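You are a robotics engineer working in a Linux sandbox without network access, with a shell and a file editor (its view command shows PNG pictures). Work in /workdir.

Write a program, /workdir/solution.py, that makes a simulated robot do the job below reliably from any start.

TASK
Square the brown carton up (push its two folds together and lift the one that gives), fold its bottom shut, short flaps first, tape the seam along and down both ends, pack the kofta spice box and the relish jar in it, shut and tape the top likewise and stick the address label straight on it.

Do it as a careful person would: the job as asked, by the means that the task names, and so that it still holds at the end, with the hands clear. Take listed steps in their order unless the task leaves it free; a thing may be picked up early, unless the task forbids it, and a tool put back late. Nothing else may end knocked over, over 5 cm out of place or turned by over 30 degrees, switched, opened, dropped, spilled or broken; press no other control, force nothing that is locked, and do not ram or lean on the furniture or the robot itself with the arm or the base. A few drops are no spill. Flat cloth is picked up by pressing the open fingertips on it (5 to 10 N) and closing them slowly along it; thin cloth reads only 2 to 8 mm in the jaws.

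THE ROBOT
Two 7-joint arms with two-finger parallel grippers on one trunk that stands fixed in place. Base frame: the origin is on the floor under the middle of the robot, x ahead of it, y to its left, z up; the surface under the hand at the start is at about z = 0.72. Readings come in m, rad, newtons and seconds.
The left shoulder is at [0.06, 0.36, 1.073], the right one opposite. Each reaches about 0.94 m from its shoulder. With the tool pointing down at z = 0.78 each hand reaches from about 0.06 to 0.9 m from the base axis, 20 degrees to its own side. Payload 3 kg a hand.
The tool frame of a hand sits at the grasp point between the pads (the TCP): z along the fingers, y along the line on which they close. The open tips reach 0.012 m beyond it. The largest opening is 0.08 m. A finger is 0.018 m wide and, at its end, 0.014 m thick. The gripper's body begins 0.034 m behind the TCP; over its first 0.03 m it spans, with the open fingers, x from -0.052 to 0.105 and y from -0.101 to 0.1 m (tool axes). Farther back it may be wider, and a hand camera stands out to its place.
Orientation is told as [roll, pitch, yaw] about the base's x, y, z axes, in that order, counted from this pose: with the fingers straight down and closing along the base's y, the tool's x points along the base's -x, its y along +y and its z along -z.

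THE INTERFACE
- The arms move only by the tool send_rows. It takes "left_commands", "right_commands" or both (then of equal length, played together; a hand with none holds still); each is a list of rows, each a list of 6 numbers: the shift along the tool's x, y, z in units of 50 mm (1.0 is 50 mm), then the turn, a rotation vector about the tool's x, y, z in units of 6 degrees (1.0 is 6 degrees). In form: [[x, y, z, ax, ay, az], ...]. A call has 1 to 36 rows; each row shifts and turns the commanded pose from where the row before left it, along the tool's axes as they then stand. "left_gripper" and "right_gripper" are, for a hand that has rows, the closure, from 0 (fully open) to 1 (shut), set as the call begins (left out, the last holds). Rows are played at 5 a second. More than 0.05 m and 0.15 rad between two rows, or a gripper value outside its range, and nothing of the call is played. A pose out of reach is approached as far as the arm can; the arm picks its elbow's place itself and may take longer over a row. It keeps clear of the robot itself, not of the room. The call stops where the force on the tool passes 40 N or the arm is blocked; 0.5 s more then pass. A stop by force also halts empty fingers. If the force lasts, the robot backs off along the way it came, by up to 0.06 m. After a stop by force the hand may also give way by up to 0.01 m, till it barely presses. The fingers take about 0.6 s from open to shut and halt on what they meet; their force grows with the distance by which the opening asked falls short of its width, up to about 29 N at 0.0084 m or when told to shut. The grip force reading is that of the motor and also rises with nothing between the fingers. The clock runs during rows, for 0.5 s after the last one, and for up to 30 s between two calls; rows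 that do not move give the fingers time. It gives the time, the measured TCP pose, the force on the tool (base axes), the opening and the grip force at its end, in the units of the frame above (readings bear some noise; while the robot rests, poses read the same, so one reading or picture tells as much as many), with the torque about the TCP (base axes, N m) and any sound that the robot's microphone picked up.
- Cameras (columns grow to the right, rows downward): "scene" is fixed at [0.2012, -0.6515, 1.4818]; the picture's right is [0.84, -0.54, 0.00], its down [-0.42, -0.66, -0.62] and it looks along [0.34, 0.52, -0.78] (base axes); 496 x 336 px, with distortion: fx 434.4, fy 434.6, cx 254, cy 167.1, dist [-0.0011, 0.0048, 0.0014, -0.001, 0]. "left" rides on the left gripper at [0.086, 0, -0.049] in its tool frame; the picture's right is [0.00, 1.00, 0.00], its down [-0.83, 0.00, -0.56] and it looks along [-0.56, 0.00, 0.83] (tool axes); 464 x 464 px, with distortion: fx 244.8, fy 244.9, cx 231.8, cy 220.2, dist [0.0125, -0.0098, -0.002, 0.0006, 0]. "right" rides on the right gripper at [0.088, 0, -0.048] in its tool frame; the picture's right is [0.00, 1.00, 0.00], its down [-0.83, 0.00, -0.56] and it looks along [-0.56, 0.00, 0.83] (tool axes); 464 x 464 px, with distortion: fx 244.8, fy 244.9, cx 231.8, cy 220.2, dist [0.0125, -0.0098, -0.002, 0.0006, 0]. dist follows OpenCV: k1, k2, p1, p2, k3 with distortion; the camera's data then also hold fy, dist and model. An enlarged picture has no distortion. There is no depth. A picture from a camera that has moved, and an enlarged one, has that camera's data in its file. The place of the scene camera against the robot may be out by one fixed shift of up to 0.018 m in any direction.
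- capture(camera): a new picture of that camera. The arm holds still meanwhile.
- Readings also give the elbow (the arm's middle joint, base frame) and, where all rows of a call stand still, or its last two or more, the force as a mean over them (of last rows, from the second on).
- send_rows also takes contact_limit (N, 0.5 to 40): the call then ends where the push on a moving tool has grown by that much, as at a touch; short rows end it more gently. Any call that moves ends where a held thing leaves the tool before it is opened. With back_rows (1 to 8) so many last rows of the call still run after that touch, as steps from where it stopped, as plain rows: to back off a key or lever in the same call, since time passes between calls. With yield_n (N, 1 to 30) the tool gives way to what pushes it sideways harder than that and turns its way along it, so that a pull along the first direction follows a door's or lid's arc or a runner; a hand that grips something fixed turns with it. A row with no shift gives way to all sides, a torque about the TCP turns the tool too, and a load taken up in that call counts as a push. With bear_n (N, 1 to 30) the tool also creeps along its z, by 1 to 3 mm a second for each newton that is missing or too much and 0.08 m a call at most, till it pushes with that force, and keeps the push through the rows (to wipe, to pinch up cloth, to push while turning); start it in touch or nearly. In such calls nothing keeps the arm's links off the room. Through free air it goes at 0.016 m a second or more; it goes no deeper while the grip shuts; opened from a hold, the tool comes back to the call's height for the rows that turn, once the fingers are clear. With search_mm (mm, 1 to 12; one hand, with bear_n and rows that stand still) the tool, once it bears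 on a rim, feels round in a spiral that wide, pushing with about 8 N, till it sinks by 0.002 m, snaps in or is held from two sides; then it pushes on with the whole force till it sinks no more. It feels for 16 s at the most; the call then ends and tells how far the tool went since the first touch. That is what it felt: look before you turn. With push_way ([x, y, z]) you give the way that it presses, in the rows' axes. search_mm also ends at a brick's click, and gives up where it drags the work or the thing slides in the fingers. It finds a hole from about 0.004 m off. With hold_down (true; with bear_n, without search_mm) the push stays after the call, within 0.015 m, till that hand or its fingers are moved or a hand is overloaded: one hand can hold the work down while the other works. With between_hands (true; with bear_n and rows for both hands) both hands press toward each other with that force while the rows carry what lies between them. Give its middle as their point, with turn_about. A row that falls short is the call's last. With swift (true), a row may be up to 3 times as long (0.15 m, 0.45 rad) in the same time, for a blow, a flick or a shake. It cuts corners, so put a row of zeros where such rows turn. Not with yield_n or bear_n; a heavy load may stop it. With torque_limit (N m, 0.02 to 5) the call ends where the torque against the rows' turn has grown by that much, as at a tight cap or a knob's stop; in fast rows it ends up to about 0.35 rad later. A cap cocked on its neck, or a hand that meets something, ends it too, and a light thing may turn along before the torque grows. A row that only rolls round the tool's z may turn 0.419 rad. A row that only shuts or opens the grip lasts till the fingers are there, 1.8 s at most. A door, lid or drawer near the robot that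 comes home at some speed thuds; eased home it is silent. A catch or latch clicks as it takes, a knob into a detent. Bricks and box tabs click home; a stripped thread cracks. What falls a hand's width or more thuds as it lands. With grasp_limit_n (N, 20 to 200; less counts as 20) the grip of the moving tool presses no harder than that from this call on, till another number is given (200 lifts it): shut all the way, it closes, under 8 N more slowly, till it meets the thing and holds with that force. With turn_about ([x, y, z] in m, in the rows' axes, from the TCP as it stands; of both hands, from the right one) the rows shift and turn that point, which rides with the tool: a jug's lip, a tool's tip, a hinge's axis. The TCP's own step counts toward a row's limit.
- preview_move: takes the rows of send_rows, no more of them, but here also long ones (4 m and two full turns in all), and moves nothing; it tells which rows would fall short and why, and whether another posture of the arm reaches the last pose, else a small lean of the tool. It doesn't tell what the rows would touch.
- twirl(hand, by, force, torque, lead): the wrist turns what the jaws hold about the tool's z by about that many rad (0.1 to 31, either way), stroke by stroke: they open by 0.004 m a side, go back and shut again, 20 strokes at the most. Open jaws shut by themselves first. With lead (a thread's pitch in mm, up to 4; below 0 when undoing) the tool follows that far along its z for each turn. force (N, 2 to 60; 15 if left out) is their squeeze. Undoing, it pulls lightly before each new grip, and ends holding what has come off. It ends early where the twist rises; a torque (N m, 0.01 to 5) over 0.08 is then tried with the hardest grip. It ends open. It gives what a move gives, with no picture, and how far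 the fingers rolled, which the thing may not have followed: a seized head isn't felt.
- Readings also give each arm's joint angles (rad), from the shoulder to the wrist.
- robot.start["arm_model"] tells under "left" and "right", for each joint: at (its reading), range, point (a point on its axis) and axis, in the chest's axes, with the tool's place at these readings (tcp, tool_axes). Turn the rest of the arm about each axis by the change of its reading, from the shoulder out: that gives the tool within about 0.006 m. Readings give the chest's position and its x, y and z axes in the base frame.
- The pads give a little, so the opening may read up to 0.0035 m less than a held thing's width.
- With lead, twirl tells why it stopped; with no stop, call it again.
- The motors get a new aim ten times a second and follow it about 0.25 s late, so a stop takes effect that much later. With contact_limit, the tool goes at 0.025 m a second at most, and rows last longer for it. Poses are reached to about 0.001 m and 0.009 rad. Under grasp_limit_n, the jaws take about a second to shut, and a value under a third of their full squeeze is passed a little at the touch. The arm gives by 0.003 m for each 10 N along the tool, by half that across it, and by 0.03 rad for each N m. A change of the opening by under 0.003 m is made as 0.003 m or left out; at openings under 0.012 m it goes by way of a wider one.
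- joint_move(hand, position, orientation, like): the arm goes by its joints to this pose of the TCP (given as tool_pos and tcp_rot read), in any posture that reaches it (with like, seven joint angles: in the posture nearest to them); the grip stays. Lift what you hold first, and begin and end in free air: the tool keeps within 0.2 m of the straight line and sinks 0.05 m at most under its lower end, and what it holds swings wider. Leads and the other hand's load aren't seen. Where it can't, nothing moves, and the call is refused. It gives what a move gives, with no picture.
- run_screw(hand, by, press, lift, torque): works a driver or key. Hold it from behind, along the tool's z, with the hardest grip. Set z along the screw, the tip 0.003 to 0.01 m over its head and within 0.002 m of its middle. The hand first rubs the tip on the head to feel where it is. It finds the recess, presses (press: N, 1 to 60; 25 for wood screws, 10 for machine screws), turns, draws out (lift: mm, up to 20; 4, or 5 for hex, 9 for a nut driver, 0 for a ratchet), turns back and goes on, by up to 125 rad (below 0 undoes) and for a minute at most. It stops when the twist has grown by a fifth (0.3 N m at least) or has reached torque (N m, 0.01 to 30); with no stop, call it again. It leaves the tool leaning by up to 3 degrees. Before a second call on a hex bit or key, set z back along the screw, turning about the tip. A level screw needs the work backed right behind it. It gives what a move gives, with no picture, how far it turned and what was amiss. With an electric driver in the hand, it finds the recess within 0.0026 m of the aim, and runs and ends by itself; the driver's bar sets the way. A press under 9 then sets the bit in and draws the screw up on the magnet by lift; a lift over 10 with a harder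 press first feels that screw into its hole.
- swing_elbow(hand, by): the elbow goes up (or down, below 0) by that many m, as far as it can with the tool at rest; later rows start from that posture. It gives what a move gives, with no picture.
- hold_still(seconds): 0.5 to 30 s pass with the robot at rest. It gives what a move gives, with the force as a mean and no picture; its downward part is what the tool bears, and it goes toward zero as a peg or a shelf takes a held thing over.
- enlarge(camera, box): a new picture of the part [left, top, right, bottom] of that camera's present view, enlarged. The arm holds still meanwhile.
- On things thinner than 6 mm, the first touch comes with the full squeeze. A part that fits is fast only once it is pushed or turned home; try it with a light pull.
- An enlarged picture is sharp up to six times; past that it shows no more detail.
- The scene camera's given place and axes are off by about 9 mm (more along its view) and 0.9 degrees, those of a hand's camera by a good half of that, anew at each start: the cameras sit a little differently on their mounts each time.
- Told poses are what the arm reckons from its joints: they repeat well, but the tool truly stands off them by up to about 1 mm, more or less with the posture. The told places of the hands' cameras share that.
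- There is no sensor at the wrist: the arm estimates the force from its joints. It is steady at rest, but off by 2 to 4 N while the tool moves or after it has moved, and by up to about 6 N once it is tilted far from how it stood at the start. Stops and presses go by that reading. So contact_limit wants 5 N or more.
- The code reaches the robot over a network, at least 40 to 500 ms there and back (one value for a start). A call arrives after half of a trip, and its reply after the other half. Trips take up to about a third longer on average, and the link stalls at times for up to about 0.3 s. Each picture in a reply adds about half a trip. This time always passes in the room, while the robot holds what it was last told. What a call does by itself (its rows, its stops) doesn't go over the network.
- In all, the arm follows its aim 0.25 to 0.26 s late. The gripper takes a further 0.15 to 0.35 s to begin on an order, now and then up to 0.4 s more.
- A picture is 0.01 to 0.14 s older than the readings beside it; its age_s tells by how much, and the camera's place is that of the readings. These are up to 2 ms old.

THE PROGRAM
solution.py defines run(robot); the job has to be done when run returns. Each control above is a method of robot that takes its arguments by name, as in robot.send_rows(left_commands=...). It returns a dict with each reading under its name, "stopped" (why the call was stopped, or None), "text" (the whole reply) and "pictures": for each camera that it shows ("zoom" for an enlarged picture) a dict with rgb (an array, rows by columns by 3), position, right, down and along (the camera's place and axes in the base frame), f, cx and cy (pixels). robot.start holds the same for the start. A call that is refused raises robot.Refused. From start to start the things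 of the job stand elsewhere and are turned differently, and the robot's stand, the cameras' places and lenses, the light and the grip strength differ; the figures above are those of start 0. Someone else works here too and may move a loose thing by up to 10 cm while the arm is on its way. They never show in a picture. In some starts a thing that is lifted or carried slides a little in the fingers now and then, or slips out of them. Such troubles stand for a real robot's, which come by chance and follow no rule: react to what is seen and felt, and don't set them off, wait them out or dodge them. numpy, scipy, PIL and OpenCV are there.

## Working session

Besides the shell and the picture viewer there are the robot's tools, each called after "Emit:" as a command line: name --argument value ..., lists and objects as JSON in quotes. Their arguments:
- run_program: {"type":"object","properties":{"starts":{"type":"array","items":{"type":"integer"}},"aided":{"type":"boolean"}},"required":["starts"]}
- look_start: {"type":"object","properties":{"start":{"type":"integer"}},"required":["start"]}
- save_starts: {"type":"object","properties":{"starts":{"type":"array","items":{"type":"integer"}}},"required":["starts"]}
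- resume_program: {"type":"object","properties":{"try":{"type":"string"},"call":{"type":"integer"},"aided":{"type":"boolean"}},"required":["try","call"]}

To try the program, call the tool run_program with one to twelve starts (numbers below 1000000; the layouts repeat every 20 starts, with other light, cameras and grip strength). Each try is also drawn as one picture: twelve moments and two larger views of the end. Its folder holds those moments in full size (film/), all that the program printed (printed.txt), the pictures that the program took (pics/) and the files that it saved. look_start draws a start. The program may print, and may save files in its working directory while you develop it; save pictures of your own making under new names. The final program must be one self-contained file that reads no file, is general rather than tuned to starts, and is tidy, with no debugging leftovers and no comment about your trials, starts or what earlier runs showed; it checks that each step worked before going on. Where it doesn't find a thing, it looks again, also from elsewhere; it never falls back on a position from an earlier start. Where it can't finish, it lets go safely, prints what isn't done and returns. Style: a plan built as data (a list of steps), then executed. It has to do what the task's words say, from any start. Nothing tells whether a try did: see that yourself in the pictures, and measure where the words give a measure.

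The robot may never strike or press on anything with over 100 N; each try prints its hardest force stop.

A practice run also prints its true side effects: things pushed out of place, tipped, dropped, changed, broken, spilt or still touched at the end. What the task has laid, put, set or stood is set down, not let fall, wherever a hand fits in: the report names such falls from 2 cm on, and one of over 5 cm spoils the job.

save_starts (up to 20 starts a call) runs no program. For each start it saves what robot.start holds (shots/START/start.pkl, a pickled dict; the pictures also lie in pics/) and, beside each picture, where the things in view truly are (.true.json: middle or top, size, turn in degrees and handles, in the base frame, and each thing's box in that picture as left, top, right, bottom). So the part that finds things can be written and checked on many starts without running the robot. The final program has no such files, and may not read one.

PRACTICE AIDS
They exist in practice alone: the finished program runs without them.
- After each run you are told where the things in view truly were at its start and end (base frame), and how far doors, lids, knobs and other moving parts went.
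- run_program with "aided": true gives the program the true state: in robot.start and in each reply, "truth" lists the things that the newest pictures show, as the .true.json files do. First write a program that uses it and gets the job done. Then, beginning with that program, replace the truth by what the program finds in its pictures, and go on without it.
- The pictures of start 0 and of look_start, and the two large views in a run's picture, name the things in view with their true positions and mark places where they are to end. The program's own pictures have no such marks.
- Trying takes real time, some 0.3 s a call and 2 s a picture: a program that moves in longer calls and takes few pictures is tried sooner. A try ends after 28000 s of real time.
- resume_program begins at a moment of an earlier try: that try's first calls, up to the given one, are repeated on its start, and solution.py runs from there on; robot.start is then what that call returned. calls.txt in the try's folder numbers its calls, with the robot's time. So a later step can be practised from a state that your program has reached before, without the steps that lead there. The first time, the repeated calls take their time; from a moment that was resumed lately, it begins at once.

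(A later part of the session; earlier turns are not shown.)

Emit:
run_program --starts '[211,31,208,207,217]' --aided true

```text
start 211: the program ran to its end; ended at 1003 s after 498 calls; force stops 0; side effects: kit label is still touched; picture: runs/105_start211/film.png
truly, at the start (base frame, m): brown carton middle [0.405, -0.066, 0.722], turned -103.0 degrees; kofta spice box middle [0.323, 0.306, 0.74], turned 113.0 degrees; brown carton inside top [0.361, -0.056, 0.798], turned -103.0 degrees; relish jar middle [0.445, 0.141, 0.752], turned 89.0 degrees; address label middle [0.568, 0.108, 0.795], turned -96.0 degrees; leaflet middle [0.761, -0.238, 0.853], turned -94.0 degrees; label feeder middle [0.594, 0.106, 0.757], turned -96.0 degrees; brown carton back top flap middle [0.456, -0.233, 0.731], turned to 0.0 degrees (shut 90.0, open 0.0); brown carton front top flap middle [0.491, -0.087, 0.722], turned to 0.0 degrees (shut 90.0, open 0.0); brown carton left top flap middle [0.495, -0.052, 0.728], turned to 0.0 degrees (shut 90.0, open 0.0); brown carton back wall middle [0.37, -0.212, 0.731], turned to 178.0 degrees (shut 90.0, open 0.0); brown carton left wall middle [0.413, -0.032, 0.728], turned to 2.0 degrees (shut 90.0, open 0.0)
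truly, at the end (base frame, m): brown carton middle [0.478, -0.091, 0.773], turned 22.0 degrees; address label middle [0.354, -0.062, 0.994], turned 31.0 degrees; brown carton front top flap middle [0.493, -0.126, 0.823], turned to 90.1 degrees (shut 90.0, open 0.0); brown carton back top flap middle [0.527, -0.196, 0.823], turned to 89.9 degrees (shut 90.0, open 0.0); brown carton left top flap middle [0.441, -0.188, 0.819], turned to 89.8 degrees (shut 90.0, open 0.0); brown carton back wall middle [0.541, -0.231, 0.772], turned to 91.9 degrees (shut 90.0, open 0.0); brown carton left wall middle [0.406, -0.203, 0.773], turned to 88.1 degrees (shut 90.0, open 0.0); brown carton right top flap middle [0.579, -0.134, 0.819], turned to 89.8 degrees (shut 90.0, open 0.0); red tape gun middle [0.453, -0.476, 0.749], turned 33.0 degrees; brown carton right wall middle [0.613, -0.119, 0.773], turned to 88.1 degrees (shut 90.0, open 0.0); label feeder middle [0.594, 0.106, 0.757], turned -96.0 degrees; leaflet middle [0.761, -0.238, 0.853], turned -94.0 degrees
truly, parts that move: brown carton back top flap turns from 90 (shut) to 0 (open) degrees: 0 at the start, -99 to 90.5 on the way, 89.9 at the end; brown carton front top flap turns from 90 (shut) to 0 (open) degrees: 0 at the start, -98.6 to 90.3 on the way, 90.1 at the end; brown carton left top flap turns from 90 (shut) to 0 (open) degrees: 0 at the start, 0 to 118.5 on the way, 89.8 at the end; brown carton back wall turns from 90 (shut) to 0 (open) degrees: 178 at the start, 45 to 178 on the way, 91.9 at the end; brown carton left wall turns from 90 (shut) to 0 (open) degrees: 2 at the start, 2 to 135 on the way, 88.1 at the end; brown carton left bottom flap turns from 90 (shut) to 0 (open) degrees: 0 at the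 start, 0 to 112.6 on the way, 89.7 at the end; brown carton back bottom flap turns from 90 (shut) to 0 (open) degrees: 0 at the start, -18.2 to 90.5 on the way, 90 at the end; brown carton front bottom flap turns from 90 (shut) to 0 (open) degrees: 0 at the start, -2.4 to 90.3 on the way, 89.9 at the end
Trouble on trying to square the carton up: right hand out of reach, approached as far as the arm can: row 14 (
Trouble on trying to press the label on: the label doesn't lie straight on the lid
Trouble on trying to press the label on: the label doesn't lie straight on the lid
Stopped, as it doesn't work. Not done: press the label on

start 31: the program ran to its end; ended at 1009 s after 458 calls; force stops 1, the hardest at 42 N; side effects: none; picture: runs/105_start31/film.png
truly, at the start (base frame, m): brown carton middle [0.405, -0.066, 0.722], turned -103.0 degrees; kofta spice box middle [0.323, 0.307, 0.74], turned 113.0 degrees; brown carton inside top [0.361, -0.056, 0.798], turned -103.0 degrees; relish jar middle [0.445, 0.141, 0.752], turned 89.0 degrees; address label middle [0.568, 0.109, 0.795], turned -96.0 degrees; brown carton front top flap middle [0.491, -0.087, 0.722], turned to 0.0 degrees (shut 90.0, open 0.0); brown carton left top flap middle [0.496, -0.052, 0.728], turned to 0.0 degrees (shut 90.0, open 0.0); brown carton back top flap middle [0.456, -0.233, 0.731], turned to 0.0 degrees (shut 90.0, open 0.0); brown carton left wall middle [0.413, -0.032, 0.728], turned to 2.0 degrees (shut 90.0, open 0.0); brown carton right top flap middle [0.444, -0.266, 0.724], turned to -0.0 degrees (shut 90.0, open 0.0); brown carton back wall middle [0.37, -0.212, 0.731], turned to 178.0 degrees (shut 90.0, open 0.0); leaflet middle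 [0.761, -0.238, 0.853], turned -94.0 degrees; brown carton right wall middle [0.362, -0.246, 0.724], turned to 2.0 degrees (shut 90.0, open 0.0); brown carton left bottom flap middle [0.33, -0.012, 0.728], turned to 0.0 degrees (shut 90.0, open 0.0); brown carton front bottom flap middle [0.318, -0.046, 0.722], turned to 0.0 degrees (shut 90.0, open 0.0); label feeder middle [0.594, 0.106, 0.757], turned -96.0 degrees
truly, at the end (base frame, m): brown carton middle [0.452, -0.098, 0.773], turned 30.0 degrees; address label middle [0.465, -0.139, 0.825], turned -60.0 degrees; brown carton front top flap middle [0.471, -0.131, 0.823], turned to 90.1 degrees (shut 90.0, open 0.0); brown carton back top flap middle [0.512, -0.196, 0.823], turned to 90.0 degrees (shut 90.0, open 0.0); brown carton left top flap middle [0.427, -0.2, 0.819], turned to 89.8 degrees (shut 90.0, open 0.0); brown carton right top flap middle [0.556, -0.127, 0.819], turned to 89.8 degrees (shut 90.0, open 0.0); brown carton back wall middle [0.531, -0.229, 0.772], turned to 91.2 degrees (shut 90.0, open 0.0); brown carton left wall middle [0.395, -0.219, 0.772], turned to 88.8 degrees (shut 90.0, open 0.0); red tape gun middle [0.454, -0.472, 0.749], turned 34.0 degrees; brown carton right wall middle [0.588, -0.108, 0.772], turned to 88.8 degrees (shut 90.0, open 0.0); label feeder middle [0.594, 0.106, 0.757], turned -96.0 degrees; leaflet middle [0.761, -0.238, 0.853], turned -94.0 degrees
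truly, parts that move: brown carton front top flap turns from 90 (shut) to 0 (open) degrees: 0 at the start, -98.5 to 90.3 on the way, 90.1 at the end; brown carton left top flap turns from 90 (shut) to 0 (open) degrees: 0 at the start, -0.4 to 117.2 on the way, 89.8 at the end; brown carton back top flap turns from 90 (shut) to 0 (open) degrees: 0 at the start, -99.6 to 90.6 on the way, 90 at the end; brown carton left wall turns from 90 (shut) to 0 (open) degrees: 2 at the start, 2 to 135 on the way, 88.8 at the end; brown carton right top flap turns from 90 (shut) to 0 (open) degrees: -0 at the start, -0 to 120.9 on the way, 89.8 at the end; brown carton back wall turns from 90 (shut) to 0 (open) degrees: 178 at the start, 45 to 178 on the way, 91.2 at the end; brown carton right wall turns from 90 (shut) to 0 (open) degrees: 2 at the start, 2 to 135 on the way, 88.8 at the end; brown carton left bottom flap turns from 90 (shut) to 0 (open) degrees: 0 at the start, 0 to 119.1 on the way, 89.7 at the end
Trouble on trying to make room: the jar is not where it was
Trouble on trying to square the carton up: stopped in row 19 (right hand): the force on the tool passed its li
Trouble on trying to tape the bottom: the gun has slid in the fingers
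The carton is packed, taped and labelled.

start 208: the program ran to its end; ended at 974 s after 431 calls; force stops 0; side effects: none; picture: runs/105_start208/film.png
truly, at the start (base frame, m): brown carton middle [0.51, -0.131, 0.722], turned -108.0 degrees; kofta spice box middle [0.389, 0.166, 0.74], turned -67.0 degrees; brown carton inside top [0.467, -0.117, 0.798], turned -108.0 degrees; relish jar middle [0.53, 0.296, 0.752], turned -72.0 degrees; address label middle [0.543, 0.103, 0.795], turned -83.0 degrees; label feeder middle [0.569, 0.106, 0.757], turned -83.0 degrees; brown carton left wall middle [0.521, -0.098, 0.728], turned to 2.0 degrees (shut 90.0, open 0.0); brown carton left bottom flap middle [0.44, -0.072, 0.728], turned to 0.0 degrees (shut 90.0, open 0.0); brown carton front bottom flap middle [0.425, -0.104, 0.722], turned to 0.0 degrees (shut 90.0, open 0.0); brown carton back wall middle [0.463, -0.274, 0.731], turned to 178.0 degrees (shut 90.0, open 0.0); brown carton left top flap middle [0.602, -0.125, 0.728], turned to 0.0 degrees (shut 90.0, open 0.0); brown carton front top flap middle [0.594, -0.159, 0.722], turned to 0.0 degrees (shut 90.0, open 0.0); brown carton back bottom flap middle [0.379, -0.246, 0.731], turned to 0.0 degrees (shut 90.0, open 0.0); brown carton back top flap middle [0.547, -0.302, 0.731], turned to 0.0 degrees (shut 90.0, open 0.0); brown carton right wall middle [0.452, -0.307, 0.724], turned to 2.0 degrees (shut 90.0, open 0.0); brown carton right bottom flap middle [0.371, -0.281, 0.724], turned to -0.0 degrees (shut 90.0, open 0.0)
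truly, at the end (base frame, m): brown carton middle [0.492, -0.127, 0.773], turned 28.0 degrees; address label middle [0.504, -0.165, 0.825], turned -61.0 degrees; brown carton front top flap middle [0.51, -0.161, 0.823], turned to 90.2 degrees (shut 90.0, open 0.0); brown carton left top flap middle [0.464, -0.228, 0.819], turned to 89.8 degrees (shut 90.0, open 0.0); brown carton back top flap middle [0.549, -0.228, 0.823], turned to 90.0 degrees (shut 90.0, open 0.0); brown carton left wall middle [0.43, -0.247, 0.772], turned to 88.6 degrees (shut 90.0, open 0.0); brown carton back wall middle [0.567, -0.262, 0.772], turned to 91.4 degrees (shut 90.0, open 0.0); brown carton right top flap middle [0.595, -0.161, 0.819], turned to 89.8 degrees (shut 90.0, open 0.0); red tape gun middle [0.494, -0.495, 0.749], turned 9.0 degrees; brown carton right wall middle [0.628, -0.142, 0.772], turned to 88.6 degrees (shut 90.0, open 0.0); label feeder middle [0.569, 0.106, 0.757], turned -83.0 degrees
truly, parts that move: brown carton left wall turns from 90 (shut) to 0 (open) degrees: 2 at the start, 2 to 135 on the way, 88.6 at the end; brown carton left bottom flap turns from 90 (shut) to 0 (open) degrees: 0 at the start, 0 to 113 on the way, 89.7 at the end; brown carton front bottom flap turns from 90 (shut) to 0 (open) degrees: 0 at the start, -2.2 to 90.3 on the way, 89.9 at the end; brown carton back wall turns from 90 (shut) to 0 (open) degrees: 178 at the start, 45 to 178 on the way, 91.4 at the end; brown carton left top flap turns from 90 (shut) to 0 (open) degrees: 0 at the start, 0 to 121.9 on the way, 89.8 at the end; brown carton front top flap turns from 90 (shut) to 0 (open) degrees: 0 at the start, -98.4 to 90.3 on the way, 90.2 at the end; brown carton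 back bottom flap turns from 90 (shut) to 0 (open) degrees: 0 at the start, -16.3 to 90.5 on the way, 89.9 at the end; brown carton back top flap turns from 90 (shut) to 0 (open) degrees: 0 at the start, -100.1 to 90.6 on the way, 90 at the end
Trouble on trying to tape the top: the gun has slid in the fingers
The carton is packed, taped and labelled.

start 207: the program ran to its end; ended at 993 s after 409 calls; force stops 0; side effects: none; picture: runs/105_start207/film.png
truly, at the start (base frame, m): brown carton middle [0.489, -0.215, 0.722], turned -86.0 degrees; kofta spice box middle [0.405, 0.08, 0.74], turned 60.0 degrees; brown carton inside top [0.444, -0.219, 0.798], turned -86.0 degrees; relish jar middle [0.4, -0.021, 0.752], turned 126.0 degrees; address label middle [0.587, -0.024, 0.795], turned -92.0 degrees; brown carton back top flap middle [0.588, -0.358, 0.731], turned to 0.0 degrees (shut 90.0, open 0.0); brown carton back wall middle [0.5, -0.365, 0.731], turned to 178.0 degrees (shut 90.0, open 0.0); red tape gun middle [0.476, -0.559, 0.749], turned 11.0 degrees; brown carton back bottom flap middle [0.411, -0.371, 0.731], turned to 0.0 degrees (shut 90.0, open 0.0); brown carton right bottom flap middle [0.417, -0.406, 0.724], turned to -0.0 degrees (shut 90.0, open 0.0); label feeder middle [0.613, -0.025, 0.757], turned -92.0 degrees; brown carton front top flap middle [0.577, -0.209, 0.722], turned to 0.0 degrees (shut 90.0, open 0.0); leaflet middle [0.831, -0.281, 0.853], turned -77.0 degrees; brown carton left top flap middle [0.571, -0.174, 0.728], turned to 0.0 degrees (shut 90.0, open 0.0); brown carton left wall middle [0.486, -0.18, 0.728], turned to 2.0 degrees (shut 90.0, open 0.0); brown carton front bottom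 flap middle [0.4, -0.222, 0.722], turned to 0.0 degrees (shut 90.0, open 0.0)
truly, at the end (base frame, m): brown carton middle [0.499, -0.164, 0.773], turned 29.0 degrees; address label middle [0.493, -0.218, 0.825], turned -62.0 degrees; brown carton front top flap middle [0.517, -0.198, 0.823], turned to 90.1 degrees (shut 90.0, open 0.0); brown carton left top flap middle [0.472, -0.266, 0.819], turned to 89.8 degrees (shut 90.0, open 0.0); brown carton back top flap middle [0.556, -0.265, 0.823], turned to 90.0 degrees (shut 90.0, open 0.0); brown carton left wall middle [0.439, -0.285, 0.773], turned to 89.2 degrees (shut 90.0, open 0.0); brown carton right top flap middle [0.602, -0.196, 0.819], turned to 89.8 degrees (shut 90.0, open 0.0); brown carton back wall middle [0.574, -0.298, 0.772], turned to 90.8 degrees (shut 90.0, open 0.0); red tape gun middle [0.48, -0.56, 0.749], turned 13.0 degrees; brown carton right wall middle [0.635, -0.178, 0.773], turned to 89.2 degrees (shut 90.0, open 0.0); label feeder middle [0.613, -0.025, 0.757], turned -91.0 degrees; leaflet middle [0.831, -0.281, 0.853], turned -77.0 degrees
truly, parts that move: brown carton back top flap turns from 90 (shut) to 0 (open) degrees: 0 at the start, -98.7 to 90.4 on the way, 90 at the end; brown carton back wall turns from 90 (shut) to 0 (open) degrees: 178 at the start, 45 to 178 on the way, 90.8 at the end; brown carton back bottom flap turns from 90 (shut) to 0 (open) degrees: 0 at the start, -10.4 to 90.3 on the way, 90 at the end; brown carton right bottom flap turns from 90 (shut) to 0 (open) degrees: -0 at the start, -0 to 117.9 on the way, 89.7 at the end; brown carton front top flap turns from 90 (shut) to 0 (open) degrees: 0 at the start, -99.9 to 90.3 on the way, 90.1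 at the end; brown carton left top flap turns from 90 (shut) to 0 (open) degrees: 0 at the start, -0.1 to 116.5 on the way, 89.8 at the end; brown carton left wall turns from 90 (shut) to 0 (open) degrees: 2 at the start, 2 to 135 on the way, 89.2 at the end; brown carton front bottom flap turns from 90 (shut) to 0 (open) degrees: 0 at the start, -2.4 to 90.3 on the way, 89.9 at the end
The carton is packed, taped and labelled.

start 217: the program ran to its end; ended at 937 s after 428 calls; force stops 0; side effects: none; picture: runs/105_start217/film.png
truly, at the start (base frame, m): brown carton middle [0.514, -0.128, 0.722], turned -87.0 degrees; kofta spice box middle [0.6, 0.199, 0.74], turned -64.0 degrees; brown carton inside top [0.469, -0.13, 0.798], turned -87.0 degrees; relish jar middle [0.393, 0.045, 0.752], turned -58.0 degrees; address label middle [0.594, 0.065, 0.795], turned -88.0 degrees; brown carton back top flap middle [0.61, -0.273, 0.731], turned to 0.0 degrees (shut 90.0, open 0.0); label feeder middle [0.62, 0.066, 0.757], turned -88.0 degrees; brown carton back wall middle [0.521, -0.277, 0.731], turned to 178.0 degrees (shut 90.0, open 0.0); red tape gun middle [0.491, -0.5, 0.749], turned 10.0 degrees; leaflet middle [0.8, -0.184, 0.853], turned -88.0 degrees; brown carton back bottom flap middle [0.432, -0.282, 0.731], turned to 0.0 degrees (shut 90.0, open 0.0); brown carton front top flap middle [0.603, -0.123, 0.722], turned to 0.0 degrees (shut 90.0, open 0.0); brown carton left top flap middle [0.597, -0.089, 0.728], turned to 0.0 degrees (shut 90.0, open 0.0); brown carton left wall middle [0.512, -0.093, 0.728], turned to 2.0 degrees (shut 90.0, open 0.0); brown carton front bottom flap middle [0.425, -0.132, 0.722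], turned to 0.0 degrees (shut 90.0, open 0.0); brown carton left bottom flap middle [0.428, -0.097, 0.728], turned to 0.0 degrees (shut 90.0, open 0.0)
truly, at the end (base frame, m): brown carton middle [0.473, -0.075, 0.773], turned 28.0 degrees; address label middle [0.481, -0.119, 0.825], turned -62.0 degrees; brown carton front top flap middle [0.491, -0.109, 0.823], turned to 90.2 degrees (shut 90.0, open 0.0); brown carton left top flap middle [0.445, -0.177, 0.819], turned to 89.8 degrees (shut 90.0, open 0.0); brown carton back top flap middle [0.529, -0.176, 0.823], turned to 90.0 degrees (shut 90.0, open 0.0); brown carton left wall middle [0.411, -0.195, 0.772], turned to 89.2 degrees (shut 90.0, open 0.0); brown carton back wall middle [0.547, -0.21, 0.772], turned to 90.8 degrees (shut 90.0, open 0.0); brown carton right top flap middle [0.575, -0.109, 0.819], turned to 89.8 degrees (shut 90.0, open 0.0); red tape gun middle [0.491, -0.498, 0.749], turned 12.0 degrees; brown carton right wall middle [0.609, -0.09, 0.772], turned to 89.2 degrees (shut 90.0, open 0.0); label feeder middle [0.62, 0.066, 0.757], turned -88.0 degrees; leaflet middle [0.8, -0.184, 0.853], turned -88.0 degrees
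truly, parts that move: brown carton back top flap turns from 90 (shut) to 0 (open) degrees: 0 at the start, -100.4 to 90.5 on the way, 90 at the end; brown carton back wall turns from 90 (shut) to 0 (open) degrees: 178 at the start, 45 to 178 on the way, 90.8 at the end; brown carton back bottom flap turns from 90 (shut) to 0 (open) degrees: 0 at the start, -17.4 to 90.5 on the way, 90 at the end; brown carton front top flap turns from 90 (shut) to 0 (open) degrees: 0 at the start, -97.9 to 90.3 on the way, 90.2 at the end; brown carton left top flap turns from 90 (shut) to 0 (open) degrees: 0 at the start, 0 to 115.4 on the way, 89.8 at the end; brown carton left wall turns from 90 (shut) to 0 (open) degrees: 2 at the start, 2 to 135 on the way, 89.2 at the end; brown carton front bottom flap turns from 90 (shut) to 0 (open) degrees: 0 at the start, -2.4 to 90.3 on the way, 89.9 at the end; brown carton left bottom flap turns from 90 (shut) to 0 (open) degrees: 0 at the start, 0 to 112 on the way, 89.7 at the end
The carton is packed, taped and labelled.
```

```bash
cd /workdir/dev; cat lg.sh; grep -n "STEP\|==" ../runs/105_start211/printed.txt | tail -12; W=220 ./lg.sh 105_start211 20 23 | head -80
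```

```text
#!/bin/bash
# lg.sh [dir-pattern] [from step] [to step]
cd /workdir/runs; d=$(ls -d ${1:-}*_start* 2>/dev/null | tail -1); [ -d "$1" ] && d=$1; echo $d
awk -v a=${2:-0} -v b=${3:-99} '/^== /{k=$2} k>=a&&k<=b' $d/log.txt | grep -v -E "^ +look|watch:|^[0-9]+ [0-9]+s rise:" | sed -E 's/<action:[0-9]+//; s/ -0( |$)/ 0\1/g; s/ -0( |$)/ 0\1/g; s/ (label|gun|leaflet)=\([^)]*\)(\[[^]]*\])?//g' | cut -c1-${W:-210}
105_start211
== 20 peel the label off (call 364)
365 813s peel_label:1818 |L 461 119 991 F -1 -1 1 w35.7 e3 |R 451 -521 1079 F 2 1 0 w0.0 e8 | = 
   drift left 0.3 1.0 1.5 0.64
367 816s peel_label:1821 |L 477 118 802 F -3 1 -1 w35.7 e4 | = 
   drift left -0.7 1.8 -0.2 0.42
   fit confirm:1207<peel_label:1822 [ 0.5656  0.1073 -5.7527] 0.74
369 818s peel_label:1823 |L 517 112 803 F -2 2 -2 w35.7 e3 | = 
370 820s peel_label:1824 |L 514 112 809 F -13 4 14 w4.1 e3 | =  *label 569 108 801 y-96 t0
371 824s peel_label:1827 |L 468 116 923 F -1 1 -3 w0.3 e3 | =  *label 507 114 880 y-96 t51
   share 0.00
   cpu 0s  carton=(0.510,-0.162,22)[-2,-0,0] jar=(0.459,0.178,0)[-30,401] box=(0.338,0.298,44)[227,404,-70] sh 92 fl 86 90 85 90 | c 480 -91 772 y22 t90 w88 t 90 90 90 90
== 21 lay the label on the lid (call 373)
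375 830s lay_label:1842 |L 456 -149 928 F -2 2 0 w0.3 e8 | =  *label 497 -131 891 y-68 t43
376 834s lay_label:1844 |L 440 -155 849 F 0 3 4 w0.3 e11 | c 478 -91 772 y22 t90 w88 t 90 90 90 90  *label 484 -136 847 y-68 t37
377 839s lay_label:1847 |R 518 -128 851 F 1 1 1 w0.0 e1 | =  *label 472 -142 859 y-67 t75
378 842s lay_label:1848 |R 519 -128 840 F 0 2 2 w0.0 e1 | =  STOP stopped in row 11 (right hand): the force on the tool changed by as much as was asked; the *label 475 -140 857 y-67 t69
379 844s lay_label:1849 |L 439 -155 849 F -1 2 0 w8.4 e11 | =  *label 481 -115 854 y-47 t13
380 846s lay_label:1851 |L 411 -167 864 F 0 3 -3 w8.4 e11 | =  *label 449 -124 843 y-42 t18
381 847s lay_label:1852 |L 373 -75 932 F 1 0 -1 w8.4 e6 | =  *label 398 -45 885 y-42 t50
382 849s lay_label:1853 |L 398 246 1083 F -2 0 0 w8.4 e11 | =  *label 390 270 1028 y-28 t71
383 850s lay_label:1854 |R 519 -129 900 F 2 2 0 w0.0 e1 | =  *label 382 254 1025 y-22 t89
   cpu 0s  carton=(0.510,-0.162,22)[0,-1,0] jar=(0.459,0.178,0)[-30,401] box=(0.338,0.298,44)[227,404,-70] sh 92 fl 86 90 85 90 | c 478 -91 772 y22 t90 w88 t 90 90 90 90
== 22 press the label on (call 384)
385 854s press_label:1865 |R 531 -117 852 F 1 1 0 w0.0 e3 | = 
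386 855s press_label:1867 |R 531 -117 844 F 1 1 3 w0.0 e3 | = 
387 858s press_label:1869 |R 531 -117 837 F -2 0 8 w0.0 e4 | = 
388 858s press_label:1870 |R 530 -117 844 F 1 1 1 w0.0 e3 | = 
389 859s press_label:1867 |R 516 -123 844 F 3 1 0 w0.0 e3 | = 
390 861s press_label:1869 |R 515 -123 837 F 1 1 0 w0.0 e3 | =  STOP stopped in row 7 (right hand): the force on the tool changed by as much as was asked; the 
391 862s press_label:1870 |R 516 -123 843 F 1 2 0 w0.0 e3 | = 
392 863s press_label:1867 |R 502 -129 844 F 2 0 -1 w0.0 e3 | = 
393 865s press_label:1869 |R 501 -129 837 F 1 0 1 w0.0 e3 | =  STOP stopped in row 8 (right hand): the force on the tool changed by as much as was asked; the 
394 866s press_label:1870 |R 502 -129 844 F 2 1 0 w0.0 e3 | = 
395 866s press_label:1867 |R 487 -135 844 F 2 1 1 w0.0 e3 | = 
396 869s press_label:1869 |R 487 -135 837 F 2 0 2 w0.0 e3 | =  STOP stopped in row 9 (right hand): the force on the tool changed by as much as was asked; the 
397 870s press_label:1870 |R 487 -135 844 F 1 1 2 w0.0 e3 | = 
398 870s press_label:1867 |R 472 -141 844 F 2 0 1 w0.0 e2 | = 
399 873s press_label:1869 |R 471 -141 837 F 2 1 2 w0.0 e3 | =  STOP stopped in row 9 (right hand): the force on the tool changed by as much as was asked; the 
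400 874s press_label:1870 |R 471 -141 844 F 2 1 0 w0.0 e2 | = 
401 874s press_label:1867 |R 457 -147 844 F 1 1 0 w0.0 e2 | = 
402 877s press_label:1869 |R 457 -146 837 F 2 1 1 w0.0 e2 | =  STOP stopped in row 9 (right hand): the force on the tool changed by as much as was asked; the 
403 877s press_label:1870 |R 457 -147 844 F 2 1 1 w0.0 e2 | = 
404 878s press_label:1867 |R 442 -153 844 F 2 2 1 w0.0 e2 | = 
405 880s press_label:1869 |R 442 -153 837 F 3 1 2 w0.0 e2 | =  STOP stopped in row 9 (right hand): the force on the tool changed by as much as was asked; the 
406 881s press_label:1870 |R 442 -153 844 F 2 0 1 w0.0 e2 | = 
407 882s press_label:1871 |R 442 -153 896 F 2 0 0 w0.0 e-0 | = 
408 885s press_label:1865 |R 531 -116 851 F 2 2 1 w38.0 e4 | = 
409 886s press_label:1867 |R 531 -116 843 F 2 1 1 w38.0 e4 | = 
410 888s press_label:1869 |R 531 -116 837 F 1 -1 3 w38.0 e4 | =  STOP stopped in row 9 (right hand): the force on the tool changed by as much as was asked; the 
411 889s press_label:1870 |R 531 -116 844 F 2 0 2 w38.0 e4 | c 478 -91 773 y22 t90 w88 t 90 90 90 90 
412 890s press_label:1867 |R 516 -123 844 F 2 1 1 w38.0 e3 | = 
413 892s press_label:1869 |R 516 -123 837 F 1 -1 1 w38.0 e3 | c 478 -91 772 y22 t90 w88 t 90 90 90 90  STOP stopped in row 9 (right hand): the force on the tool changed by as much as was asked; the 
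414 893s press_label:1870 |R 516 -122 844 F 1 0 0 w38.0 e3 | c 478 -91 773 y22 t90 w88 t 90 90 90 90 
415 894s press_label:1867 |R 501 -129 844 F 2 1 1 w38.0 e3 | = 
416 896s press_label:1869 |R 501 -128 837 F 2 1 2 w38.0 e3 | c 478 -91 772 y22 t90 w88 t 90 90 90 90  STOP stopped in row 9 (right hand): the force on the tool changed by as much as was asked; the 
417 897s press_label:1870 |R 501 -129 844 F 1 2 1 w38.0 e3 | c 478 -91 773 y22 t90 w88 t 90 90 90 90 
418 898s press_label:1867 |R 487 -134 844 F 1 1 2 w38.0 e3 | = 
419 900s press_label:1869 |R 487 -134 837 F -1 0 9 w38.0 e3 | c 478 -91 772 y22 t90 w88 t 90 90 90 90 
420 901s press_label:1870 |R 487 -135 843 F 1 0 1 w38.0 e3 | c 478 -91 773 y22 t90 w88 t 90 90 90 90 
421 902s press_label:1867 |R 472 -141 844 F 2 0 1 w38.0 e2 | = 
422 904s press_label:1869 |R 472 -141 837 F 1 1 2 w38.0 e3 | c 478 -91 772 y22 t90 w88 t 90 90 90 90  STOP stopped in row 9 (right hand): the force on the tool changed by as much as was asked; the 
423 905s press_label:1870 |R 472 -141 844 F 2 1 0 w38.0 e3 | c 478 -91 773 y22 t90 w88 t 90 90 90 90 
424 905s press_label:1867 |R 457 -147 844 F 2 1 -1 w38.0 e2 | = 
425 908s press_label:1869 |R 457 -147 837 F 1 0 2 w38.0 e2 | c 478 -91 772 y22 t90 w88 t 90 90 90 90  STOP stopped in row 9 (right hand): the force on the tool changed by as much as was asked; the 
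426 908s press_label:1870 |R 457 -147 844 F 2 1 1 w38.0 e2 | c 478 -91 773 y22 t90 w88 t 90 90 90 90 
427 909s press_label:1867 |R 442 -153 844 F 0 1 0 w38.0 e2 | = 
428 911s press_label:1869 |R 442 -153 837 F 1 -1 2 w38.0 e2 | =  STOP stopped in row 7 (right hand): the force on the tool changed by as much as was asked; the 
429 912s press_label:1870 |R 442 -153 844 F 2 2 0 w38.0 e2 | = 
430 913s press_label:1871 |R 442 -153 896 F 1 1 1 w38.0 e-0 | = 
   drift left -1.0 -2.5 -0.9 1.05
   fit press_label:1874 [ 0.4822 -0.1361 22.3538] 0.00
!! TROUBLE Trouble("the label doesn't lie straight on the lid") 50
435 920s park:1161<take_stock:1972 |L 398 250 1084 F -1 0 0 w80.0 e10 |R 449 -521 1079 F 2 1 0 w79.5 e8 | =  *label 359 241 1027 y26 t76
436 921s take_posture:826<untwist:1168 |L 401 250 1079 F -2 -1 1 w80.0 e-0 | =  *label 367 230 1021 y16 t88
437 922s take_posture:826<untwist:1168 |R 450 -520 1080 F 1 1 0 w79.5 e-0 | = 
   cpu 2s  carton=(0.508,-0.162,22)[-1,-1,0] jar=(0.459,0.178,0)[-30,401] box=(0.338,0.298,44)[227,404,-70] sh 91 fl 85 90 86 90 | c 478 -91 773 y22 t90 w88 t 90 90 90 90
== 22 press the label on (call 441)
442 931s press_label:1865 |R 529 -116 852 F 1 1 0 w0.0 e54 tw-1.9 | =  *label 354 -63 995 y-20 t90
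443 932s press_label:1867 |R 529 -116 844 F 2 1 2 w0.0 e55 tw-1.9 | = 
```

View /workdir/runs/105_start211/film.png

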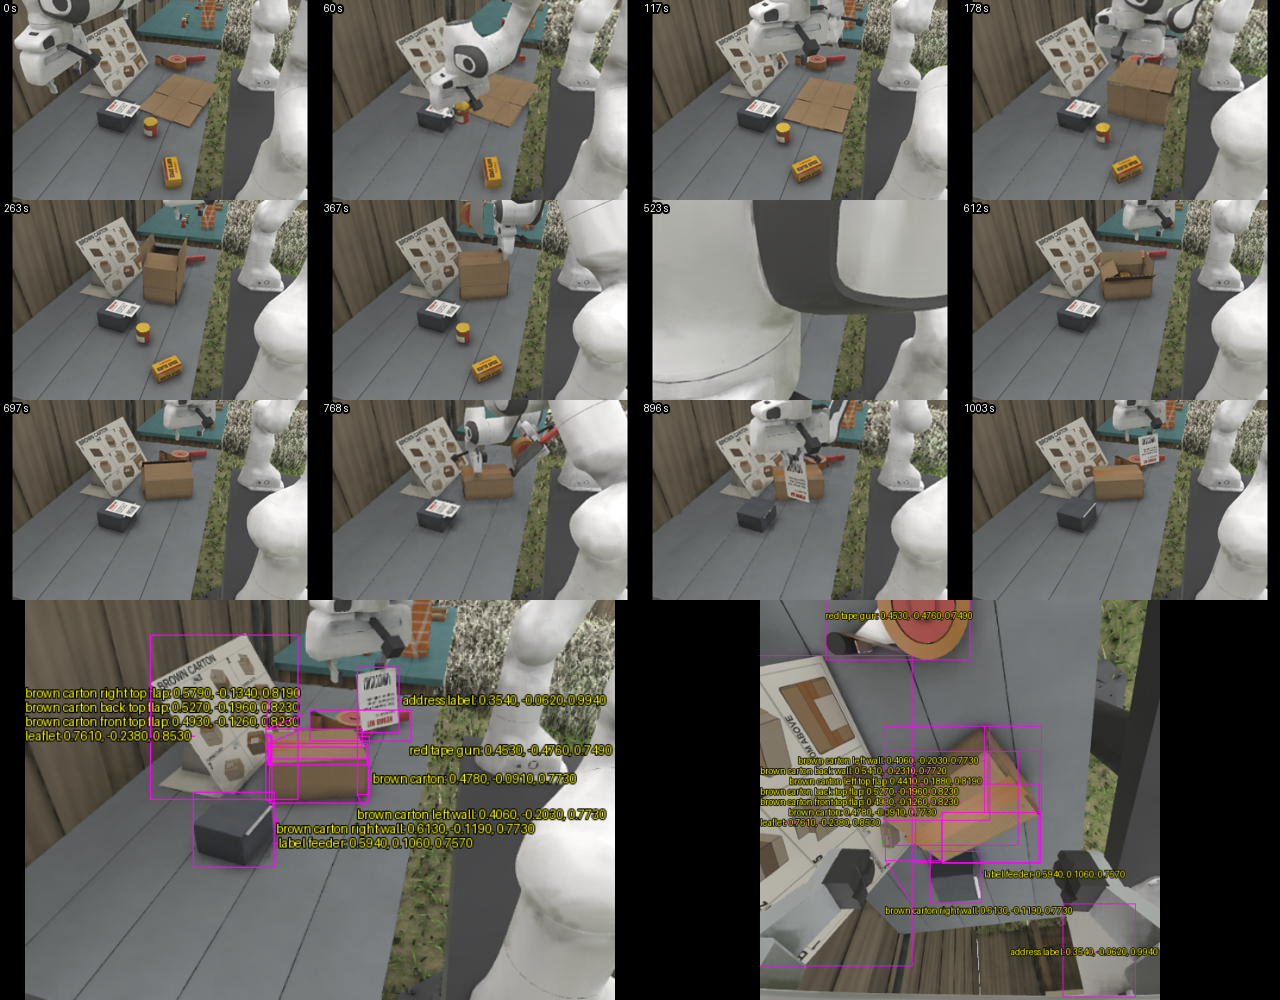

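```bash
cd /workdir/dev; for s in 31 208 207 217; do W=200 ./lg.sh 105_start$s 20 21 | grep -E "label" | grep -v "^=="| sed -E 's/STOP[^*]*//; s/\| c [^*]*//' | tail -13 | grep -v "cpu\|fit"; done; ls /workdir/runs | tail -60 | tr '\n' ' '
```

```text
392 901s peel_label:1823 |L 518 115 804 F 0 0 1 w36.3 e1 | = 
393 904s peel_label:1824 |L 515 115 809 F -8 2 14 w4.4 e2 | =  *label 570 108 801 y-96 t0
394 908s peel_label:1827 |L 468 119 923 F 2 -1 1 w0.4 e3 | =  *label 506 115 881 y-96 t51
398 915s lay_label:1842 |L 459 -147 931 F 0 1 -1 w0.4 e6 | =  *label 499 -129 894 y-65 t43
399 919s lay_label:1844 |L 443 -154 850 F 2 0 1 w0.4 e9 *label 492 -132 837 y-65 t1
400 924s lay_label:1847 |R 520 -124 852 F 3 1 -2 w0.0 e-2 | = 
401 926s lay_label:1848 |R 520 -124 841 F 0 0 2 w0.0 e-1 
402 928s lay_label:1849 |L 443 -154 850 F 1 1 0 w8.5 e9 | = 
403 930s lay_label:1851 |L 415 -168 866 F 1 1 0 w8.5 e9 *label 468 -138 840 y-60 t17
404 931s lay_label:1852 |L 374 -76 932 F 2 -2 -1 w8.5 e5 | =  *label 465 -139 825 y-60 t0
405 934s lay_label:1853 |L 400 250 1080 F 1 0 1 w8.5 e13 | = 
406 935s lay_label:1854 |R 519 -124 901 F 2 0 -1 w0.0 e-1 | = 
362 862s peel_label:1823 |L 493 95 804 F -1 -2 1 w35.7 e23 | = 
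363 864s peel_label:1824 |L 490 94 809 F -10 1 16 w4.4 e22 | =  *label 544 103 801 y-83 t0
364 869s peel_label:1827 |L 444 90 923 F 0 -1 1 w0.2 e1 tw0.8 | =  *label 482 97 879 y-83 t51
368 873s park:1161 |L 400 249 1080 F 1 0 1 w0.2 e2 |R 450 -521 1080 F 1 0 -1 w0.0 e0 | =  *label 398 251 1022 y-45 t90
371 880s lay_label:1842 |L 477 -184 930 F -1 -2 1 w0.2 e21 | =  *label 515 -159 892 y-61 t43
372 884s lay_label:1844 |L 461 -192 850 F 0 0 3 w0.2 e25 *label 507 -163 837 y-61 t0
373 889s lay_label:1847 |R 536 -157 852 F 1 0 -2 w0.0 e9 | = 
374 892s lay_label:1848 |R 537 -157 841 F 1 1 0 w0.0 e10 | =  
375 894s lay_label:1849 |L 461 -192 850 F 0 -2 1 w8.4 e25 | = 
376 896s lay_label:1851 |L 434 -206 866 F 0 -1 1 w8.4 e25 | =  *label 504 -165 825 y-61 t0
377 897s lay_label:1852 |L 387 -118 932 F -1 -1 1 w8.4 e17 | = 
378 901s lay_label:1853 |L 398 250 1080 F 0 -1 0 w8.4 e-2 | = 
379 902s lay_label:1854 |R 536 -157 901 F 2 1 -2 w0.0 e8 | = 
343 875s peel_label:1823 |L 539 -23 802 F -2 0 -1 w36.2 e8 | = 
344 877s peel_label:1824 |L 537 -24 808 F -8 3 12 w5.2 e8 | =  *label 589 -25 802 y-91 t0
345 882s peel_label:1827 |L 489 -22 922 F 0 -1 -2 w0.3 e6 | =  *label 524 -23 882 y-91 t51
349 887s lay_label:1842 |L 484 -224 929 F -1 1 0 w0.3 e10 | =  *label 519 -204 895 y-61 t43
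350 892s lay_label:1844 |L 469 -232 849 F 0 1 -1 w0.3 e14 *label 513 -207 838 y-61 t0
351 897s lay_label:1847 |R 544 -197 852 F 1 0 -2 w0.0 e0 | = 
352 900s lay_label:1848 |R 545 -197 841 F 0 -1 -1 w0.0 e0 
353 902s lay_label:1849 |L 469 -232 848 F 0 0 -1 w8.7 e14 
354 904s lay_label:1851 |L 442 -247 865 F 0 0 -2 w8.7 e14 *label 493 -218 825 y-62 t0
355 906s lay_label:1852 |L 395 -158 930 F 1 0 -1 w8.7 e11 | = 
356 910s lay_label:1853 |L 403 251 1080 F 0 -1 -1 w8.7 e7 | = 
357 911s lay_label:1854 |R 545 -198 900 F 1 0 -3 w0.0 e0 | = 
355 823s peel_label:1823 |L 543 63 803 F 1 0 0 w35.9 e17 | = 
356 825s peel_label:1824 |L 540 62 809 F -9 3 17 w4.1 e17 | =  *label 595 64 801 y-87 t0
357 830s peel_label:1827 |L 493 60 923 F 1 0 0 w0.4 e7 | =  *label 532 61 881 y-87 t51
361 834s park:1161 |L 399 248 1081 F 2 -1 0 w0.4 e3 |R 450 -520 1081 F 0 1 0 w0.0 e-0 | =  *label 400 248 1024 y-45 t90
364 841s lay_label:1842 |L 452 -134 930 F 1 0 1 w0.4 e21 | =  *label 492 -113 894 y-62 t43
365 844s lay_label:1844 |L 437 -142 850 F 2 0 4 w0.4 e26 | =  *label 484 -117 837 y-61 t1
366 850s lay_label:1847 |R 512 -106 854 F 1 0 -1 w0.0 e10 | = 
367 852s lay_label:1848 |R 513 -106 840 F -3 2 4 w0.0 e11 
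368 854s lay_label:1849 |L 436 -142 850 F 2 -1 1 w8.5 e26 | = 
369 856s lay_label:1851 |L 409 -157 865 F 2 1 1 w8.5 e25 | =  *label 481 -119 825 y-62 t0
370 857s lay_label:1852 |L 362 -68 932 F 0 0 2 w8.5 e15 tw0.8 | = 
371 860s lay_label:1853 |L 400 250 1080 F 0 0 1 w8.5 e-2 | = 
372 861s lay_label:1854 |R 512 -106 898 F -2 0 -2 w0.0 e9 | = 
096_start52 097_start58 098_start60 098_start61 098_start62 098_start63 098_start65 098_start67 098_start68 098_start71 098_start74 098_start76 099_start82 099_start84 099_start86 099_start87 099_start88 099_start89 099_start90 099_start91 099_start92 099_start93 100_start90 101_start107 101_start110 101_start85 101_start87 101_start94 101_start95 101_start96 101_start97 101_start98 101_start99 102_start200 102_start201 102_start202 102_start203 102_start204 102_start205 102_start206 102_start207 102_start208 102_start209 103_start210 103_start211 103_start212 103_start213 103_start214 103_start215 103_start216 103_start217 103_start218 103_start219 104_start211 104_start213 105_start207 105_start208 105_start211 105_start217 105_start31 
```

```bash
cd /workdir/dev; cat tail.py | head -90; grep -n "LABEL\|LID" src/a_geom.py src/d_things.py | head -20
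```

```text
# ======== development tail
import os, sys, pickle, time, base64, traceback
np.set_printoptions(precision=4, suppress=True, linewidth=200)
TRUTH={}; _log=open('log.txt','w'); _st=dict(calls=CALL0,pic=0,job=None,step=0)
def log(*a): print(*a,file=_log,flush=True)
def _r(v,k=1,f='.0f'): return ' '.join('?' if x is None else format(x*k,f) for x in v)
def tcarton(full=False):
    T=TRUTH; c=T.get('brown carton')
    if not c: return ''
    f=lambda n: T.get('brown carton '+n,{}).get('now'); S=('left','right','front','back')
    w=f('left wall') or f('right wall')
    r=f"c {_r(c['centre'],1000)} y{c['yaw']:.0f} t{c['tilt']} w{_r([w])} b {_r([f(s+' bottom flap') for s in S])} t {_r([f(s+' top flap') for s in S])}".replace(' -0 ',' 0 ').replace(' -0 ',' 0 ').replace('b 90 90 90 90 ','')
    if r==_st.get('tc') and not full: return '='
    _st['tc']=r; return r
def _where():
    out=[]; f=sys._getframe(2)
    while f and f.f_code.co_name not in ('perform','_perform'):
        if f.f_code.co_name not in ('order','follow','go','go_both','fly','fly_both','picture','look','_look','look_from','<listcomp>','<dictcomp>') : out.append(f'{f.f_code.co_name}:{f.f_lineno}')
        f=f.f_back
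    return '<'.join(out[:2])
def swivel(h,o):
    R_=Rotation.from_euler('xyz',o[h+'_tcp_rot']).as_matrix()@FINGERS_DOWN; a=unit(vec(*o[h+'_tool_pos'])-R_[:,2]*.21-SHOULDER[h]); side=unit(np.cross(Z,a)); up=np.cross(a,side); e=vec(*o[h+'_elbow'])-SHOULDER[h]
    return np.degrees(np.arctan2(e@side*(1 if h=='left' else -1),e@up))
class Proxy:
    def __init__(s,robot): s._r=robot; s.start=robot.start; s.Refused=robot.Refused; s._note(robot.start)
    def _note(s,o):
        t=o.get('truth') or []
        for x in (t.get('things',[]) if isinstance(t,dict) else t): TRUTH[x['name']]=x
    def __getattr__(s,n):
        def call(**kw):
            o=getattr(s._r,n)(**kw); _st['calls']+=1; s._note(o); _st['last']=o
            if n not in ('capture','enlarge','preview_move'):
                m=f"{_st['calls']} {o['time']:.0f}s {_where()}"
                for h in HANDS:
                    if h+'_commands' in kw or kw.get('hand')==h:
                        q=vec(*o[h+'_joint angles']); lo,hi=JR[h]; g=np.minimum(q-lo,hi-q)
                        m+=f" |{h[0].upper()} {_r(o[h+'_tool_pos'],1000)} F {_r(o[h+'_wrist_force'])} w{o[h+'_width']*1000:.1f} e{swivel(h,o):.0f}"+(f" j{g.argmin()+1}:{g.min():.2f}" if g.min()<0.3 else '')+(f' tw{q[2]:.1f}' if abs(q[2])>.7 else '')
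                m+=' | '+tcarton()+' '+' '.join(l for l in o['text'].split('\n') if l.startswith('heard') or 'out of reach' in l and n!='swing_elbow')+(' STOP '+o['stopped'][:90] if o['stopped'] else '')
                J=_st['job']; H=J and J.held
                if H and H[0]!='carton':
                    g=TRUTH.get({'jar':'relish jar','box':'kofta spice box','gun':'red tape gun'}[H[0]]); h=H[1]
                    if g and g is not _st.get('lastg'):
                        _st['lastg']=g; R_=Rotation.from_euler('xyz',o[h+'_tcp_rot']).as_matrix()@FINGERS_DOWN; d=R_.T@(vec(*g['centre'])-o[h+'_tool_pos'])
                        if np.abs(d-_st.get('inhand',9)).max()>0.0025: m+=f" inhand {_r(d,1000)} t{g.get('tilt')}"; _st['inhand']=d
                for n_ in ('kofta spice box','relish jar','red tape gun','address label','label feeder','leaflet'):
                    g=TRUTH.get(n_)
                    if g:
                        k_=n_.split()[-1]; now=vec(*g['centre']); old=_st.get(k_)
                        if old is not None and np.linalg.norm(now-old)>0.004 and not (H and H[0]==k_): m+=f" *{k_} {_r(now,1000)} y{g['yaw']:.0f} t{g.get('tilt')}"
                        _st[k_]=now
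                log(m)
            return o
        return call
_lo=vec(-2.86,-1.73,-2.86,0.105,-2.86,-0.576,-3.648); JR=JOINT_RANGES
_look0=Job.look; VIEWS=[]
def _look(job,hand):
    d_=job.arms.pose(hand).p-job.arms.aim[hand].p; a_=np.degrees(Rotation.from_matrix(job.arms.pose(hand).R.T@job.arms.aim[hand].R).magnitude())
    if np.linalg.norm(d_)>.0018 or a_>.7: log(f'   drift {hand} {_r(d_,1000,".1f")} {a_:.2f}')
    v=_look0(job,hand); _st['pic']+=1; name=f"v{_st['calls']:03d}{hand[0]}"
    if SAVE_VIEWS:
        p=dict(_st['last']['pictures'][hand]); p['rgb']=cv2.imencode('.png',p['rgb'])[1]
        pickle.dump(dict(p=p,T=dict(TRUTH),mount=job.mounts[hand],grey=v.grey,free=np.packbits(v.free),pose={h:tuple(job.arms.pose(h)) for h in HANDS},where=_where()),open(name+'.pkl','wb'))
    log('   look',name,_where()); return v
Job.look=_look
_fit0=fit_outline
def fit_outline(*a,**k):
    v,f=_fit0(*a,**k); w=_where()
    if not w.startswith(('find','refined','<genexpr>')): log('   fit',w,np.round(v,4),f'{f:.2f}')
    return v,f
def _plain(x):
    if isinstance(x,Place): return ('Place',tuple(x))
    if isinstance(x,Pose): return ('Pose',tuple(x))
    if isinstance(x,Block): return ('Block',tuple(x))
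    if isinstance(x,list): return [_plain(v) for v in x]
    if isinstance(x,tuple): return ('tuple',[_plain(v) for v in x])
    if isinstance(x,dict): return {k:_plain(v) for k,v in x.items()}
    return x
def _rich(x):
    if isinstance(x,tuple) and len(x)==2 and isinstance(x[0],str): return tuple(_rich(x[1])) if x[0]=='tuple' else {'Place':Place,'Pose':Pose,'Block':Block}[x[0]](*x[1])
    if isinstance(x,list): return [_rich(v) for v in x]
    if isinstance(x,dict): return {k:_rich(v) for k,v in x.items()}
    return x
def true_place(name):
    n,d={'carton':('brown carton',0),'label':('address label',90),'jar':('relish jar',0),'box':('kofta spice box',0),'gun':('red tape gun',0),'leaflet':('leaflet',90)}.get(name,('',0))
    if n not in TRUTH: return None
    g=TRUTH[n]; p=Place(*g['centre'][:2],g['yaw']+d)
    if name=='carton' and g['centre'][2]>0.76:
        w=TRUTH.get(n+' left wall',TRUTH.get(n+' right wall',{})).get('now',90); s=1 if g['centre'][2]>0.81 else -1
        return p.shifted(0.075*cos(w),s*(0.0018+0.075*sin(w)))
src/a_geom.py:28:LID = RIM_UPRIGHT + CARD / 2
src/a_geom.py:34:LABEL_LENGTH, LABEL_WIDTH, LABEL_Z = 0.114, 0.076, TABLE + 0.075
src/a_geom.py:35:LABEL_ACROSS = 0.034                                     # its place on the lid, as on the leaflet
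src/d_things.py:65:def label_faces(values, z=LABEL_Z):
src/d_things.py:67:    return [quad(place.at(-LABEL_LENGTH / 2, -LABEL_WIDTH / 2, z), place.along * LABEL_LENGTH, place.across * LABEL_WIDTH)]
src/d_things.py:126:LABEL = Outline(label_faces, lambda v: (v.rgb.min(2), v.white, ~v.white))
src/d_things.py:144:    "label": Looks(label_faces, lambda v: filled(v.white, 7), LABEL_Z, range(-60, 61, 6), 0.45, LABEL),
```

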